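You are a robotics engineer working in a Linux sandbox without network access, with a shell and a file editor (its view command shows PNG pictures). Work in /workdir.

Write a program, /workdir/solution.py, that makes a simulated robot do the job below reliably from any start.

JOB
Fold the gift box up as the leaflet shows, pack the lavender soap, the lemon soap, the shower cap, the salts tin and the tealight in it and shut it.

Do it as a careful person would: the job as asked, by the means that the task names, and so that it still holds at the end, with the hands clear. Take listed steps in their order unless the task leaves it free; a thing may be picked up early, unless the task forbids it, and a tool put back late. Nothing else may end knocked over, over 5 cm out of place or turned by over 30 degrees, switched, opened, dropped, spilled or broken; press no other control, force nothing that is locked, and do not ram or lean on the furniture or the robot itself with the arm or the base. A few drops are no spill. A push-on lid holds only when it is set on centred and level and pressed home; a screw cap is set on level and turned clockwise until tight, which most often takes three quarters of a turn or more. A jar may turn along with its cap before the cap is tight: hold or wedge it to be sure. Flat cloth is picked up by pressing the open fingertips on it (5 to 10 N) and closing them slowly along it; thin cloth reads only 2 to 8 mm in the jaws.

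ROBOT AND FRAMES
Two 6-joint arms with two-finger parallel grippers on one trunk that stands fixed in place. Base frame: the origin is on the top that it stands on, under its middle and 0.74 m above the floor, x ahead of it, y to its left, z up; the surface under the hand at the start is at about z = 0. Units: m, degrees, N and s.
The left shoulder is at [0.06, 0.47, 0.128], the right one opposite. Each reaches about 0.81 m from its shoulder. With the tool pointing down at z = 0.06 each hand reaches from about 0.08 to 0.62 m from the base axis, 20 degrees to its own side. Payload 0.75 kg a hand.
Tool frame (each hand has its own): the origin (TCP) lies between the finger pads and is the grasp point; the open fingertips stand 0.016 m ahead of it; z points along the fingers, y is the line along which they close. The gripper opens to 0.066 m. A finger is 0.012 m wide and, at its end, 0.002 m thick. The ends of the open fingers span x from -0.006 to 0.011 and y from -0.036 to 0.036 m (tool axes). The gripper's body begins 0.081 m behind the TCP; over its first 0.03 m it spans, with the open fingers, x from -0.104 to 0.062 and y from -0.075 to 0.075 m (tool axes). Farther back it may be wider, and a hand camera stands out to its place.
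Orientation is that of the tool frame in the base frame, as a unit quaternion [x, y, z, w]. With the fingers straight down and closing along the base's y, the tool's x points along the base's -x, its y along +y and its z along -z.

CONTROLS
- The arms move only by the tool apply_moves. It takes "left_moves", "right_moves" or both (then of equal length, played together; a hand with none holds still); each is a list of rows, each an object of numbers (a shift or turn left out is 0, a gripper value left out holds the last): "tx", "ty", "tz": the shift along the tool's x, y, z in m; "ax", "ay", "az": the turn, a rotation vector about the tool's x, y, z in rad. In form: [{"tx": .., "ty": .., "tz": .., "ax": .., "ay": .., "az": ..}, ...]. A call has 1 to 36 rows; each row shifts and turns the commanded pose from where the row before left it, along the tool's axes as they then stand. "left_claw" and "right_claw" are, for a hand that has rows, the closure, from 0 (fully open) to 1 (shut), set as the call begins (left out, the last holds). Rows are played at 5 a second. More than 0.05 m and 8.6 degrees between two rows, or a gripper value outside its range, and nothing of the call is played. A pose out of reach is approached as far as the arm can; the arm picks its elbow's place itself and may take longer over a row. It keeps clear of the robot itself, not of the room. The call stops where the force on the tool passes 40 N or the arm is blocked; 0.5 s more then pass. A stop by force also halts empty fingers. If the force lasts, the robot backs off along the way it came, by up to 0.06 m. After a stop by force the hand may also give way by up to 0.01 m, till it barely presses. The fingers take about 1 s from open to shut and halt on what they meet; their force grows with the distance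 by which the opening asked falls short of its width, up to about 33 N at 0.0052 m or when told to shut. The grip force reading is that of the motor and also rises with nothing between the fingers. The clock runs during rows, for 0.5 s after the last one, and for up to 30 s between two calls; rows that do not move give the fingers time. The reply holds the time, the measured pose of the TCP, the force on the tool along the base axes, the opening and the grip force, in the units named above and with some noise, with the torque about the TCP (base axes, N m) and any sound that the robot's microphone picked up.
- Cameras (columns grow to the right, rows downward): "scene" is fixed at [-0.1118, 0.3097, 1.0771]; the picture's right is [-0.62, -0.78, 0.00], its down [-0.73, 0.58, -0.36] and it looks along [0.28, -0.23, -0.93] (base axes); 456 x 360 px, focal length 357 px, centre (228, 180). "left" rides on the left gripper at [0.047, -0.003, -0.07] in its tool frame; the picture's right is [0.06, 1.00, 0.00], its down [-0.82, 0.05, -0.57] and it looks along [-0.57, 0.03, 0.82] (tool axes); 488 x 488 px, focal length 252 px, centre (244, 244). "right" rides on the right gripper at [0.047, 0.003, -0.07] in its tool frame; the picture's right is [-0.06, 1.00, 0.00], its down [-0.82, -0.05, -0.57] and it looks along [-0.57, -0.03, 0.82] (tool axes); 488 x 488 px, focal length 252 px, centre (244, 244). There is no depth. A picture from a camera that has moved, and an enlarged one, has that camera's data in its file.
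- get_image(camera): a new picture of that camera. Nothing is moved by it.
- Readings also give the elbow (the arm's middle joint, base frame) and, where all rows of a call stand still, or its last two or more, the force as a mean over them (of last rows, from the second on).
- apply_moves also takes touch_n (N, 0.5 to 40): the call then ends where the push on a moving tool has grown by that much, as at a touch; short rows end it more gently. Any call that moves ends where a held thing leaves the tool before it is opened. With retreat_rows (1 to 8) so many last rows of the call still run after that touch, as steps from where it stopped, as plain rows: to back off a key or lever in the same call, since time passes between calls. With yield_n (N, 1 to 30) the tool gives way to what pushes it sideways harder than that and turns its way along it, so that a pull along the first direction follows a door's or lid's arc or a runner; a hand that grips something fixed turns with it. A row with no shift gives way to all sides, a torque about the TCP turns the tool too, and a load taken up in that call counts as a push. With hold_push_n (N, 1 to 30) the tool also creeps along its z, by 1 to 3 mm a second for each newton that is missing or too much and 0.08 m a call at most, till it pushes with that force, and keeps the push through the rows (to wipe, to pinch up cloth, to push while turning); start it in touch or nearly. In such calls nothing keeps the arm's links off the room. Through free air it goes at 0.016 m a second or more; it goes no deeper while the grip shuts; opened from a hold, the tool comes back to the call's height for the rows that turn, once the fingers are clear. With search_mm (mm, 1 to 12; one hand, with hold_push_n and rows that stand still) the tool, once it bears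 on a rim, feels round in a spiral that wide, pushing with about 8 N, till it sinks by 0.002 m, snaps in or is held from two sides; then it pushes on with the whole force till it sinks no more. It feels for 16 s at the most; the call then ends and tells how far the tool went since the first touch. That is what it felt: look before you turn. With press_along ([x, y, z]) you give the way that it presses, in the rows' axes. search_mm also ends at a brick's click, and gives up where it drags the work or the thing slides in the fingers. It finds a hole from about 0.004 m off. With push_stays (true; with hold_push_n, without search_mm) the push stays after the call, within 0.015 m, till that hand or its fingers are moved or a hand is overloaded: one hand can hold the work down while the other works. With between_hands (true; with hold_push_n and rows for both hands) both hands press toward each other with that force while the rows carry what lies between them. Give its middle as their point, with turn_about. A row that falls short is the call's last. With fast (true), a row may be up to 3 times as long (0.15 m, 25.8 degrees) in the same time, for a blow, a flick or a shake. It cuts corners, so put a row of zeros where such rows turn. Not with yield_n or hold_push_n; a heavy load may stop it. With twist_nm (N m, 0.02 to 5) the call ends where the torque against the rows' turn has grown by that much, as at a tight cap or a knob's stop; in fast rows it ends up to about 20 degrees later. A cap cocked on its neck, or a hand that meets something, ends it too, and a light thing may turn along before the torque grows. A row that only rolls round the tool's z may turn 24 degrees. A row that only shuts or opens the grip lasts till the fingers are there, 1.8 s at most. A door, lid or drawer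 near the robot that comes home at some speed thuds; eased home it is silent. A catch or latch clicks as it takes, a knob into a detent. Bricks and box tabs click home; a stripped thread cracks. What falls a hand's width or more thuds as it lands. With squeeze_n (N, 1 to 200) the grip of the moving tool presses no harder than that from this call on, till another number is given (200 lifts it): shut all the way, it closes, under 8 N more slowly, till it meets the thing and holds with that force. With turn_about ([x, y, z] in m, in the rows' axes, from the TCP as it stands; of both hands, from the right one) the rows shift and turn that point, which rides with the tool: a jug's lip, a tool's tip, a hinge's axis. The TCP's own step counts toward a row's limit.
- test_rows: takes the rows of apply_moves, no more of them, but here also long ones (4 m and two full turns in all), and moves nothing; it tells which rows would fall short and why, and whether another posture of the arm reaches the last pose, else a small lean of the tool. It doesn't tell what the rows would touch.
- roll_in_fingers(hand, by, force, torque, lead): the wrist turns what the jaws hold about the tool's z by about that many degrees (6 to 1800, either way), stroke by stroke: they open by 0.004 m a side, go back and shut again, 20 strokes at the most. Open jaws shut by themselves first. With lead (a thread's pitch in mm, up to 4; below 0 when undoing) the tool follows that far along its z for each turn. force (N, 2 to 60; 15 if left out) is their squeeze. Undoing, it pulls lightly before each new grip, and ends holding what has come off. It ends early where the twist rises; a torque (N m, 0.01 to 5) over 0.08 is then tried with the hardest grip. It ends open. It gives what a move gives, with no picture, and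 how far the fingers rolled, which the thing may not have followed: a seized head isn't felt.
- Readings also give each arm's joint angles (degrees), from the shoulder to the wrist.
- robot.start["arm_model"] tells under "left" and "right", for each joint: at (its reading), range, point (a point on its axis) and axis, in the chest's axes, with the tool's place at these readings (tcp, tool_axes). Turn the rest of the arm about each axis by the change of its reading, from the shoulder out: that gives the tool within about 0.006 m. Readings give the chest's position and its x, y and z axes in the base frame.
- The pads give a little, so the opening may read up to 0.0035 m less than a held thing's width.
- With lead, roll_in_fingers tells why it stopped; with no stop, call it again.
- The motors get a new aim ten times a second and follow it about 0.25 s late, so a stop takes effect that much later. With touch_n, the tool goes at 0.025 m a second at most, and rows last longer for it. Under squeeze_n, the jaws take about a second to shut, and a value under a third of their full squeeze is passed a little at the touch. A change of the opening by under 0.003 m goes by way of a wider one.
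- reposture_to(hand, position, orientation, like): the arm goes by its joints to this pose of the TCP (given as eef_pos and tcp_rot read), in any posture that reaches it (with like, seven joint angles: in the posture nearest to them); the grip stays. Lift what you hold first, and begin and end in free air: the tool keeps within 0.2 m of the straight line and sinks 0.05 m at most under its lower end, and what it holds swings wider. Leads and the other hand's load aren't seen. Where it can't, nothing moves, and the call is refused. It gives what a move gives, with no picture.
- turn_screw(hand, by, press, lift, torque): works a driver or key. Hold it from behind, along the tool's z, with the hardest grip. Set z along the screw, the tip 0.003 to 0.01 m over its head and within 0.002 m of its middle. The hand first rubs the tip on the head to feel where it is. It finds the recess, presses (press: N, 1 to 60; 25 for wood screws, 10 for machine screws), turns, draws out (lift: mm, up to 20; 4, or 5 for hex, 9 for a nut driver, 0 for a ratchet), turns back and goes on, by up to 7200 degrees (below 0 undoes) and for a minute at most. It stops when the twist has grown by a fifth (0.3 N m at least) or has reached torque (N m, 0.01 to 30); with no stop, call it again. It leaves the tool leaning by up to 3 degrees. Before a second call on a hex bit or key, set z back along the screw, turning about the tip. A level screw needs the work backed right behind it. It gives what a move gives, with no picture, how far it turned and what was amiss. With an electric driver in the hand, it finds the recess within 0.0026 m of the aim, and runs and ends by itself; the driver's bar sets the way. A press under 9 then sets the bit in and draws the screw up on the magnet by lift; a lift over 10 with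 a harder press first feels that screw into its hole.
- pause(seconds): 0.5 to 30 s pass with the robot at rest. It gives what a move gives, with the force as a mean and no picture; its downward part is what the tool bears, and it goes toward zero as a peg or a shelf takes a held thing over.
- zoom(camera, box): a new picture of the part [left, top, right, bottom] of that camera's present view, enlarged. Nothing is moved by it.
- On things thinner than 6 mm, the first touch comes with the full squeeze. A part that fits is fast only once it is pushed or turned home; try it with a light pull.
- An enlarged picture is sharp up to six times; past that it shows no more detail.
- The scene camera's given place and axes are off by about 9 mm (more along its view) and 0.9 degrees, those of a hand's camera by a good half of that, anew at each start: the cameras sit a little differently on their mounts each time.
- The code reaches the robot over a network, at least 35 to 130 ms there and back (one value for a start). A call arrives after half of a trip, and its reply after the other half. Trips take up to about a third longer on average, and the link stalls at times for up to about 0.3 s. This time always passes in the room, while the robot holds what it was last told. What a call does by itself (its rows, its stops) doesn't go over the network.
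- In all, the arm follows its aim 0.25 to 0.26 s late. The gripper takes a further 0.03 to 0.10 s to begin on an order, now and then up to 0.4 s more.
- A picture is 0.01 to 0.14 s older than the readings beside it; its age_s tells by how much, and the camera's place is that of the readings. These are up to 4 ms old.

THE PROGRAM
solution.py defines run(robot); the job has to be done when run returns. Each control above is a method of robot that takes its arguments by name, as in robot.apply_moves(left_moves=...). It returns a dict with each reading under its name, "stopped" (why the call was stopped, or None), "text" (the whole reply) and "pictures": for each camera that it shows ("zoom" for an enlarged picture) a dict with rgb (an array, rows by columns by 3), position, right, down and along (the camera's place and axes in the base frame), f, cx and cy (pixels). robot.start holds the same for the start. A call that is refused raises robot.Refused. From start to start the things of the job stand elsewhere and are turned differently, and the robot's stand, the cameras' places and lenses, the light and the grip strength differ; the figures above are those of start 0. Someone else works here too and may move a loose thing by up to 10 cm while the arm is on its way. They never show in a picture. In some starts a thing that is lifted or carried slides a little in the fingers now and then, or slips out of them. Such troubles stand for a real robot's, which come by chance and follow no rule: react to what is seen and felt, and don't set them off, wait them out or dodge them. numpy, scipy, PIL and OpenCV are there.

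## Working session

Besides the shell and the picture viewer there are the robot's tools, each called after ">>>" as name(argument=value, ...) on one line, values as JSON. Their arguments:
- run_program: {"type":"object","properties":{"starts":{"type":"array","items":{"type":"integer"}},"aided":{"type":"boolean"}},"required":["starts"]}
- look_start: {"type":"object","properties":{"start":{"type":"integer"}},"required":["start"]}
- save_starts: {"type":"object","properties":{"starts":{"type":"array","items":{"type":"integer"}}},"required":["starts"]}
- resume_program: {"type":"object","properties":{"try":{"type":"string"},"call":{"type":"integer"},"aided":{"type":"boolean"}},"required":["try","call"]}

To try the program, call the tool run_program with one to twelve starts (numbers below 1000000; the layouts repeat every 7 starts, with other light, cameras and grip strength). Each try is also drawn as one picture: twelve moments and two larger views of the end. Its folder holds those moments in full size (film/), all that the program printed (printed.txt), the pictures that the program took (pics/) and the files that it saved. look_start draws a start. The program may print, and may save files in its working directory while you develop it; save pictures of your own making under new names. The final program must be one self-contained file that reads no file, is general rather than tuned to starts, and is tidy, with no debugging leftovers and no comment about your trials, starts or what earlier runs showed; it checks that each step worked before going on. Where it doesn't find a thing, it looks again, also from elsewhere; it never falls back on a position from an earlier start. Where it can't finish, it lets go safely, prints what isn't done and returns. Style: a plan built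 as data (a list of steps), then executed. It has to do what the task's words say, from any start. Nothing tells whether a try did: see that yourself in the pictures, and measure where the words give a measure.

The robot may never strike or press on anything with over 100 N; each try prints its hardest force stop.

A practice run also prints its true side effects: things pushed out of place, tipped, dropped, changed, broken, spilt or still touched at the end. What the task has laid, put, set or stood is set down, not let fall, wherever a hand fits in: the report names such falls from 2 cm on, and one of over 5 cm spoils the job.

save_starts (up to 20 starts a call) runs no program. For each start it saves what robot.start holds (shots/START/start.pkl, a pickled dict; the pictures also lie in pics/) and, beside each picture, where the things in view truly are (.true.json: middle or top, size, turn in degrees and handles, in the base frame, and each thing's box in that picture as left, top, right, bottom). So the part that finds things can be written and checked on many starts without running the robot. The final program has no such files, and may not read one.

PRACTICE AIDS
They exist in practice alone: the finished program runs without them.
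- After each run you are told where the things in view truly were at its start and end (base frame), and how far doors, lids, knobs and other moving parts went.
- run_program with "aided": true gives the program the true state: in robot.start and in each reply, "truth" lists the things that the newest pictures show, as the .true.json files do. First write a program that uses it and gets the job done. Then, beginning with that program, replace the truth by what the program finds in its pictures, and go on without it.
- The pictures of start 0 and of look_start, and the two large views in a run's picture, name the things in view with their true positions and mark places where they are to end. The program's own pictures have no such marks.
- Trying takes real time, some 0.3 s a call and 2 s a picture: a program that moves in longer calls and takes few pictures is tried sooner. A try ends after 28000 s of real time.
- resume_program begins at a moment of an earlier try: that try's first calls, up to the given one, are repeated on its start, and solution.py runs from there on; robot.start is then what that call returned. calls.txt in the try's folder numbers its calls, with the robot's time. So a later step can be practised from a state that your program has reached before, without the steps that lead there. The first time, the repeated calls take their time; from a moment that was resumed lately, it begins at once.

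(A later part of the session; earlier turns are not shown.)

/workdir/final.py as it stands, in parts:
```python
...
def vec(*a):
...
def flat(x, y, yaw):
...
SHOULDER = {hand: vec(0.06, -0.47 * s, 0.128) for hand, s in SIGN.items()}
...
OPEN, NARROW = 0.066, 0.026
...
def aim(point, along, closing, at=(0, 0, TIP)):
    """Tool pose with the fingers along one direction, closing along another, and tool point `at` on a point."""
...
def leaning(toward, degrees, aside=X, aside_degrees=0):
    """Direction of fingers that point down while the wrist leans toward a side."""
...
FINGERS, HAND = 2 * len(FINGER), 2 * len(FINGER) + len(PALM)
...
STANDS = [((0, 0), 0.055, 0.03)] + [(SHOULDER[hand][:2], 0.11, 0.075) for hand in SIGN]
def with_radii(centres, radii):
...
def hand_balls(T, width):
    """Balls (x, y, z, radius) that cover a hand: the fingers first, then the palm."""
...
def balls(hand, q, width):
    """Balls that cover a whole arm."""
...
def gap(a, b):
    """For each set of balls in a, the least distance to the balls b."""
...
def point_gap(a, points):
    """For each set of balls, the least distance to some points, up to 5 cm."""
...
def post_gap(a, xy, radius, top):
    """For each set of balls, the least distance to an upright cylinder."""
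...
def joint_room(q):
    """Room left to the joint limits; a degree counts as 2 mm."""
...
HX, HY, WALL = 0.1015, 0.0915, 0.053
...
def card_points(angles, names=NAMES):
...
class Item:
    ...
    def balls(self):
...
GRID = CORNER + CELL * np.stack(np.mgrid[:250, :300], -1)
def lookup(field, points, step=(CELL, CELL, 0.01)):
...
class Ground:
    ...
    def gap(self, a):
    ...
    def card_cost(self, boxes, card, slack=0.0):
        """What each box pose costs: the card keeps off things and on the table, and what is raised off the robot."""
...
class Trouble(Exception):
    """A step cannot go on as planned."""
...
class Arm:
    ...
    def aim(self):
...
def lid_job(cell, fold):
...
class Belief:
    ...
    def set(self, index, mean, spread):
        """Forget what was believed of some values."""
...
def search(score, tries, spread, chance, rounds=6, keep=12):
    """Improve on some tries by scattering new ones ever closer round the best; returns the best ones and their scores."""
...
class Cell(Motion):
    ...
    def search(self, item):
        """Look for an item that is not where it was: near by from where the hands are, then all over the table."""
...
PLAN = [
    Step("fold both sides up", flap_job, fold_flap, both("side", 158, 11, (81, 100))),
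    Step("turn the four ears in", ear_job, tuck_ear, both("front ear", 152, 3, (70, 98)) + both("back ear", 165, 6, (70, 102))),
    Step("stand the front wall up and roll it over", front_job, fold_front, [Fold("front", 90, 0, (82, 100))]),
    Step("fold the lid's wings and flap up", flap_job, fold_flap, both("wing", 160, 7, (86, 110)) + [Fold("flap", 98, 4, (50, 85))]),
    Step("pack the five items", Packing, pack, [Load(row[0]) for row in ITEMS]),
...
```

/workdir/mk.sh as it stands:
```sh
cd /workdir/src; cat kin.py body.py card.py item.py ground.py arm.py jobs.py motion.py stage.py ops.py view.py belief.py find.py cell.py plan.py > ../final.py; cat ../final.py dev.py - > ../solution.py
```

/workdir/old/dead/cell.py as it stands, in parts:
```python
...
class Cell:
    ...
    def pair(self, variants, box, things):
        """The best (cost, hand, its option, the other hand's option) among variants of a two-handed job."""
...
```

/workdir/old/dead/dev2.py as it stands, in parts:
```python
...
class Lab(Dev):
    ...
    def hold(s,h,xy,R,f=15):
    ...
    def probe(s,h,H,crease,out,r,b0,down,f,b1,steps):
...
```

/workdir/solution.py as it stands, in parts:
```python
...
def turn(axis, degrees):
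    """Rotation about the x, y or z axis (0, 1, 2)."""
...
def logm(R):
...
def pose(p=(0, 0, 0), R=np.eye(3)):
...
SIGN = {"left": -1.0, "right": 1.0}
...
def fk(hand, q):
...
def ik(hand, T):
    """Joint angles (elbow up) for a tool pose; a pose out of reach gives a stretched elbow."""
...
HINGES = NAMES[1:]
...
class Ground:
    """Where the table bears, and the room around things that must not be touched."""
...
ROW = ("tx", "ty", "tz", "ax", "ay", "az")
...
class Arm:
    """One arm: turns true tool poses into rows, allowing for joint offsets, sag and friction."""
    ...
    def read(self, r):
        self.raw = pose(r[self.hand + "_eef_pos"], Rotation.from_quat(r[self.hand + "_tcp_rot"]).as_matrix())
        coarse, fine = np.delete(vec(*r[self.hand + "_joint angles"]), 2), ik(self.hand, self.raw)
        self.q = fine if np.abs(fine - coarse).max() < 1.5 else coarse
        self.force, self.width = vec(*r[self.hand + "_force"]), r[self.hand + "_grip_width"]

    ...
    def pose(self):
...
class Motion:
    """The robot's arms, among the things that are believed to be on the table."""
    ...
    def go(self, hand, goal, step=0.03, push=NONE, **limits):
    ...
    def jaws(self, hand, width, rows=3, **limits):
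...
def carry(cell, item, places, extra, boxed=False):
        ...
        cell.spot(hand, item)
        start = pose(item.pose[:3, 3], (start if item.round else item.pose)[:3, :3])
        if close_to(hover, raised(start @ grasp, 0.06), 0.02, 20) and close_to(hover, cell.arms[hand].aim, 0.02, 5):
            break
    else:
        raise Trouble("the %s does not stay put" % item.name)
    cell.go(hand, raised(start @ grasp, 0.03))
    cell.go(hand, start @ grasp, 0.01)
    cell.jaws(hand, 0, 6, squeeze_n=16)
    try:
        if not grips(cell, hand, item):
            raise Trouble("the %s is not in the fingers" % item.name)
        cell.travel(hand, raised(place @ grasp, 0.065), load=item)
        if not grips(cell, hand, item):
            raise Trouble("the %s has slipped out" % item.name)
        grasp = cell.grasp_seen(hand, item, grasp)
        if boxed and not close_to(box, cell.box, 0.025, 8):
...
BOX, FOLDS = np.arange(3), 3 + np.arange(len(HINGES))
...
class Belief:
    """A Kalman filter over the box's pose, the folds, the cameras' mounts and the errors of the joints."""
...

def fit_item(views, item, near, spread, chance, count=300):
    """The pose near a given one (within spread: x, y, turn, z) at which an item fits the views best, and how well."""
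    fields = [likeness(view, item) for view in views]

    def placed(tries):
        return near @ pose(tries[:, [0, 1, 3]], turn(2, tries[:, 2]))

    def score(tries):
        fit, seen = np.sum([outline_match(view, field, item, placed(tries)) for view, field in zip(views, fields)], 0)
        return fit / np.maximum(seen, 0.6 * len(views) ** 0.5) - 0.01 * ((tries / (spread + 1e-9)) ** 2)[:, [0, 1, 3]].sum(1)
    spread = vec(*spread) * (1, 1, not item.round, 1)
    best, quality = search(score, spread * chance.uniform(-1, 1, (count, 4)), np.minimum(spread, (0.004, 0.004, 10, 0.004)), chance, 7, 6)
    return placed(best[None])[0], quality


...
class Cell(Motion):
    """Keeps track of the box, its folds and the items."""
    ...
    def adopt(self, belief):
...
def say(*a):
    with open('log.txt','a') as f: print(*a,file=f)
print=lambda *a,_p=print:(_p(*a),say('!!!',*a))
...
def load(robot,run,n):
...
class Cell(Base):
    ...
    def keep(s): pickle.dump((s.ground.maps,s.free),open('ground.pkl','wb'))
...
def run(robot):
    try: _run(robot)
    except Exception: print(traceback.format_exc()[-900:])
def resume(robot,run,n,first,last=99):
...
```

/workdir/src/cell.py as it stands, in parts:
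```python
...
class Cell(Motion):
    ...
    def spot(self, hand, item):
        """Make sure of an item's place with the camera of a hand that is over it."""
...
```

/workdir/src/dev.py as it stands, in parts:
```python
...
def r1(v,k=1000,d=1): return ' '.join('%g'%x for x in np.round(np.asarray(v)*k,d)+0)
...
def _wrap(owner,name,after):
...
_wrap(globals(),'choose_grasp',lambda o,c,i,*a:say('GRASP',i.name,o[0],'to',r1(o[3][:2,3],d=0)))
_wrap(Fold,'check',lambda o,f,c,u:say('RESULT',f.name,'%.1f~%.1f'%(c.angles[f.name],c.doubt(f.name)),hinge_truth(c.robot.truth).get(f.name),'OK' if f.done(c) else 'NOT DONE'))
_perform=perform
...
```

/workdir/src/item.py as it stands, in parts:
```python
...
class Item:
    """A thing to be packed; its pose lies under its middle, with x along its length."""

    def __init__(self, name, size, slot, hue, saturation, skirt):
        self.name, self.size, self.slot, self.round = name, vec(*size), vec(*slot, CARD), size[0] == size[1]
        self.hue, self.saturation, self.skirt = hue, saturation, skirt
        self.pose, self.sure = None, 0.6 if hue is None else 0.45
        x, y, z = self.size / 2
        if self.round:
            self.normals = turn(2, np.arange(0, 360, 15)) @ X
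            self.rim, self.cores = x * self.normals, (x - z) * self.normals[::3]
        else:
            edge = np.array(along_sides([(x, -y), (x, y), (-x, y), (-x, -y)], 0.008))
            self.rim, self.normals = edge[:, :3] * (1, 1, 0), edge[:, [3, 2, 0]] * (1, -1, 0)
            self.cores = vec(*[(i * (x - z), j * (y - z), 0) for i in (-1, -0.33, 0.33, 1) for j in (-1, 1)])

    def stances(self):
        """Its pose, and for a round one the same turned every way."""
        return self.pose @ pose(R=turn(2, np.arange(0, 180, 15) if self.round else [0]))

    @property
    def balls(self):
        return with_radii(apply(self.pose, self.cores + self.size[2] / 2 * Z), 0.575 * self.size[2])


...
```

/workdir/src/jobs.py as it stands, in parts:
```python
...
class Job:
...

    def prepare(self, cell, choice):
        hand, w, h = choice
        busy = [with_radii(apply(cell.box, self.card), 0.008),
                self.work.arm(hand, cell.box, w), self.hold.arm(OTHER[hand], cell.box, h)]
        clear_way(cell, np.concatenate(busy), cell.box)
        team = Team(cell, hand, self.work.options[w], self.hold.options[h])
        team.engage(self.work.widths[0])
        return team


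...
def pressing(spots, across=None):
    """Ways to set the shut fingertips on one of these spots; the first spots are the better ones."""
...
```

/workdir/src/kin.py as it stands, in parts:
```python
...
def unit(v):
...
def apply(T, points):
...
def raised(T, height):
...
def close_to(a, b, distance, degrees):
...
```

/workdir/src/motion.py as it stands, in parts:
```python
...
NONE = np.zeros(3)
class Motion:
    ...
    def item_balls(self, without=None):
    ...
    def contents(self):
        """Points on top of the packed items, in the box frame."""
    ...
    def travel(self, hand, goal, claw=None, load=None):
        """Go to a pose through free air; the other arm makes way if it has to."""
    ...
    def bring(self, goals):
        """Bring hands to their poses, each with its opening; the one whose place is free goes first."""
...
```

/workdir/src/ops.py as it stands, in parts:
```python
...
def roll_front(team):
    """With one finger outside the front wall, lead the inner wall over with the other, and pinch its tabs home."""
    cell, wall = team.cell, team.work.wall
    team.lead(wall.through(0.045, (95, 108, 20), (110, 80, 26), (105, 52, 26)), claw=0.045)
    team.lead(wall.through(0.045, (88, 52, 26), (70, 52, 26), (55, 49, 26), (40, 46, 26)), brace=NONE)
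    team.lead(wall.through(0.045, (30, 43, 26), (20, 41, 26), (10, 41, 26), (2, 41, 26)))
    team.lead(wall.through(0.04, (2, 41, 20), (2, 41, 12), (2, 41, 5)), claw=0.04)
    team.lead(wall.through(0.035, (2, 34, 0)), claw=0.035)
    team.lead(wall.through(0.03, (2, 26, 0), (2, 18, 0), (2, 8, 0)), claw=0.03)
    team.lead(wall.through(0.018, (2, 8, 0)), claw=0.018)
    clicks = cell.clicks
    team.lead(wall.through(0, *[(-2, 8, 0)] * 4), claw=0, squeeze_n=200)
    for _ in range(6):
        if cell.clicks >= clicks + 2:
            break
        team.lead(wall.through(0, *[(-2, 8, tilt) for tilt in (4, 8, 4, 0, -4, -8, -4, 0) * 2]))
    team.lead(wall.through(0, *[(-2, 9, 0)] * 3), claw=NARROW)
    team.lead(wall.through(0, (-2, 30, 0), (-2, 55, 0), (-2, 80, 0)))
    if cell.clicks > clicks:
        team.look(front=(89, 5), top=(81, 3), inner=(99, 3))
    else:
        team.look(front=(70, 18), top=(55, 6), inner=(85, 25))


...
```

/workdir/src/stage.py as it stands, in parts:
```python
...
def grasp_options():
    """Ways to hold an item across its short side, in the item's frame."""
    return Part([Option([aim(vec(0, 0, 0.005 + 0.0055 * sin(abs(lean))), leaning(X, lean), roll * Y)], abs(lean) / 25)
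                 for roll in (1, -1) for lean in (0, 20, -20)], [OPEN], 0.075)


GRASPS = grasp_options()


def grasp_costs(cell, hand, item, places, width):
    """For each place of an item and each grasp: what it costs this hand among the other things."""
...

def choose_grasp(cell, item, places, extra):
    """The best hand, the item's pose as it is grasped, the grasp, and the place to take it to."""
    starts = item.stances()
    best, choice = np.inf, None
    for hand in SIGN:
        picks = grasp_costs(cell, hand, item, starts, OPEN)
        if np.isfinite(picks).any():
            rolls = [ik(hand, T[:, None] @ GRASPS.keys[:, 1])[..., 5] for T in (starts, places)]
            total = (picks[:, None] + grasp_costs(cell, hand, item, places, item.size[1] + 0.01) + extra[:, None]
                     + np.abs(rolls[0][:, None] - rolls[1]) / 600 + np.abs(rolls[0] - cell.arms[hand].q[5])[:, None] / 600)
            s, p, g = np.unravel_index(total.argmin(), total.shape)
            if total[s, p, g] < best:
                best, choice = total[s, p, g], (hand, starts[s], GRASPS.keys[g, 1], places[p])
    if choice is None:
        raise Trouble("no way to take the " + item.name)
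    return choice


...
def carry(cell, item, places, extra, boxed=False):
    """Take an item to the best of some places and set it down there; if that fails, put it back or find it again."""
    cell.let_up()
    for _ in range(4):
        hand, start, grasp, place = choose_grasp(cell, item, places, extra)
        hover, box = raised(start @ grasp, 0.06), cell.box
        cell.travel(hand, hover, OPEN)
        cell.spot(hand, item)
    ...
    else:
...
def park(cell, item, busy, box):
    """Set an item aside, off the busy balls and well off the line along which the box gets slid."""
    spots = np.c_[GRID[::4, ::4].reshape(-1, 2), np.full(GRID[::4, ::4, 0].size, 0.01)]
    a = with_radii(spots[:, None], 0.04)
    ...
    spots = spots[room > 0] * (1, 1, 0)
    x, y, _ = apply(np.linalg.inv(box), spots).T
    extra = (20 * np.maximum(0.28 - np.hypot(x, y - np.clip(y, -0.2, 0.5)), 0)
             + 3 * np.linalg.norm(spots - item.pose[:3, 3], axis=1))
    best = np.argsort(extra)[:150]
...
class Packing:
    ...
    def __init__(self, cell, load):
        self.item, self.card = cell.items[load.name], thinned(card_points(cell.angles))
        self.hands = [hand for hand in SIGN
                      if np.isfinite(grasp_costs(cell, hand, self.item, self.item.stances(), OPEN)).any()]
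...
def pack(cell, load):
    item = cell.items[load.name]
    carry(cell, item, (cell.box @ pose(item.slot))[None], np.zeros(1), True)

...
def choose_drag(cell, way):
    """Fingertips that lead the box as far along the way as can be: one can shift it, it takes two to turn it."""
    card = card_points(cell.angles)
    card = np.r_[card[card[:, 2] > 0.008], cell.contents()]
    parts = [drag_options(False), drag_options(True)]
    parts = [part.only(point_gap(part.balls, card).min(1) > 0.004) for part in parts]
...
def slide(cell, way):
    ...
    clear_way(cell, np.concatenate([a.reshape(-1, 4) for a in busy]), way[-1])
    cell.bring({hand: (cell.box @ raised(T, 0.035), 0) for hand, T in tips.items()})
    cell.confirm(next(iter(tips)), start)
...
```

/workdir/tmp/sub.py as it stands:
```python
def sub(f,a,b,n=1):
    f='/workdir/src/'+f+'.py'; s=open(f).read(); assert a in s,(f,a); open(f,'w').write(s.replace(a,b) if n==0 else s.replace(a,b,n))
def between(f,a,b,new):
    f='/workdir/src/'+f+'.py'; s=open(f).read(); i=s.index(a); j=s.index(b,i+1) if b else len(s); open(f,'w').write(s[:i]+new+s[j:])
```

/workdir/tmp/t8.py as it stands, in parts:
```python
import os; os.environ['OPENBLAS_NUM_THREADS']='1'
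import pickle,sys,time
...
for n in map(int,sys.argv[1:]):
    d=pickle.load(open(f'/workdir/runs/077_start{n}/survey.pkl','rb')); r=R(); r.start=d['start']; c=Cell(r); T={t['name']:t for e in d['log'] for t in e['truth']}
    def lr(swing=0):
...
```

```bash
cd /workdir; python3 - <<'E'
exec(open('/workdir/tmp/sub.py').read())
sub('dev',"    with open('log.txt','a') as f: print(*a,file=f)","    with open('log.txt','a') as f: f.write(' '.join(map(str,a))+'\\n')")
sub('dev',"    except Exception: print(traceback.format_exc()[-900:])","    except Exception as e: say(traceback.format_exc()); print('CRASH',repr(e))",0)
E
cat > tmp/fake.py <<'E'
# kinematic stand-in for the robot, to catch coding errors before a real run (recorded survey, then blind trust)
import os; os.environ['OPENBLAS_NUM_THREADS']='1'
import pickle,sys,os,time,json,numpy as np
src=open('/workdir/solution.py').read(); G={}; exec(compile(src,'/workdir/solution.py','exec'),G); globals().update({k:v for k,v in G.items() if not k.startswith('__') and k!='print'})
class Fake:
    class Refused(Exception): pass
    def __init__(s,n):
        d=pickle.load(open(f'/workdir/runs/077_start{n}/survey.pkl','rb')); s.start=d['start']; s.t=0; s.log=list(d['log']); s.last={}
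        s.T={h:pose(s.start[h+'_eef_pos'],Rotation.from_quat(s.start[h+'_tcp_rot']).as_matrix()) for h in SIGN}; s.w={h:.0658 for h in SIGN}
    def reply(s):
        r=dict(t=s.t,stopped=None,text='')
        for h,T in s.T.items():
            r.update({h+'_eef_pos':T[:3,3],h+'_tcp_rot':Rotation.from_matrix(T[:3,:3]).as_quat(),h+'_joint angles':np.insert(ik(h,T),2,0),h+'_force':[0,0,0],h+'_grip_width':s.w[h]})
        return r
    def apply_moves(s,**k):
        text=''
        for h in SIGN:
            rows=k.get(h+'_moves',[]); assert len(rows)<=36
            for r in rows:
                v=[r.get(x,0) for x in ROW]; assert np.linalg.norm(v[:3])<=.05 and np.linalg.norm(v[3:])<=.15
            if rows: n=len(rows); s.T[h]=fk(h,CELL_[0].arms[h].goal)
            if h+'_claw' in k:
                assert rows; s.w[h]=.044 if k.get('squeeze_n')==16 else .0658*(1-k[h+'_claw'])
                if k.get('squeeze_n')==200: text='click click'
        s.t+=n*.2+.6; return dict(s.reply(),text=text)
    def pause(s,seconds): s.t+=seconds; return s.reply()
    def get_image(s,camera):
        if s.log: e=s.log.pop(0); assert e['cam']==camera; s.last[camera]=e['pic']; return dict(pictures={camera:e['pic']},truth=e['truth'])
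        return dict(pictures=s.last)
n=int(sys.argv[1]) if len(sys.argv)>1 else 4
os.makedirs(f'/tmp/fake{n}',exist_ok=True); os.chdir(f'/tmp/fake{n}'); os.system('rm -f *')
CELL_=[]; _i=Cell.__init__; _s=Cell.survey
def init(s,r): _i(s,r); CELL_.append(s)
def survey(s):
    f=f'/tmp/fake_survey{n}.pkl'
    if os.path.exists(f) and len(sys.argv)<3:
        x,P,m,s.free,P2=pickle.load(open(f,'rb')); s.belief.x,s.belief.P=x,P; s.adopt(s.belief); s.ground=Ground(*m)
        for k in P2: s.items[k].pose=P2[k]
        while s.robot.r.log: s.robot.get_image(camera=s.robot.r.log[0]['cam'])
        s.keep()
    else: _s(s); pickle.dump((s.belief.x,s.belief.P,s.ground.maps,s.free,{k:i.pose for k,i in s.items.items()}),open(f,'wb'))
    def after(b,views,chance,seek=False):
        b=copy.deepcopy(b); b.P=np.diag(np.minimum(np.diag(b.P),1e-4*(np.arange(59)<2)+1.*(np.arange(59)>1))); b.x[FOLDS[HINGES.index('lid')]]+=3*(b.x[FOLDS[HINGES.index('lid')]]>84); return b,100,1.
    Belief.after=after; G['fit_item']=lambda views,item,near,*a:(near,.9); Arm.learn=lambda s:None
Cell.__init__=init; Cell.survey=survey; pickle_dump=pickle.dump
t=time.time(); f=Fake(n); G['run'](f); print('ok sim',round(f.t),'cpu',round(time.time()-t,1))
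E
sh mk.sh </dev/null; timeout 550 python3 tmp/fake.py 4 > /tmp/o4 2>&1 & timeout 550 python3 tmp/fake.py 0 2>&1 | tail -5; wait; tail -5 /tmp/o4; grep -h -v '^ ' /tmp/fake4/log.txt | cut -c1-130 | grep -v -e RESULT -e STEP | tail -30
```

```text
CRASH TypeError("can't multiply sequence by non-int of type 'numpy.bool'")
ok sim 186 cpu 41.6
CRASH TypeError("can't multiply sequence by non-int of type 'numpy.bool'")
ok sim 163 cpu 34.9
SURVEY 21 cpu26 box 225 -204 -9 e(-4 -1 -0.9) sho(5 0 0 -0) lav(4 0 0 -0) lem(1 0 0 -1) sal(2 -1 0 0) tea(3 -4 0 0)
PART side+ 27 t64 real32 right box 225 -204 -9
PART side- 54 t122 real34 right box 225 -204 -9
Traceback (most recent call last):
TypeError: can't multiply sequence by non-int of type 'numpy.bool'

!!! CRASH TypeError("can't multiply sequence by non-int of type 'numpy.bool'")
```

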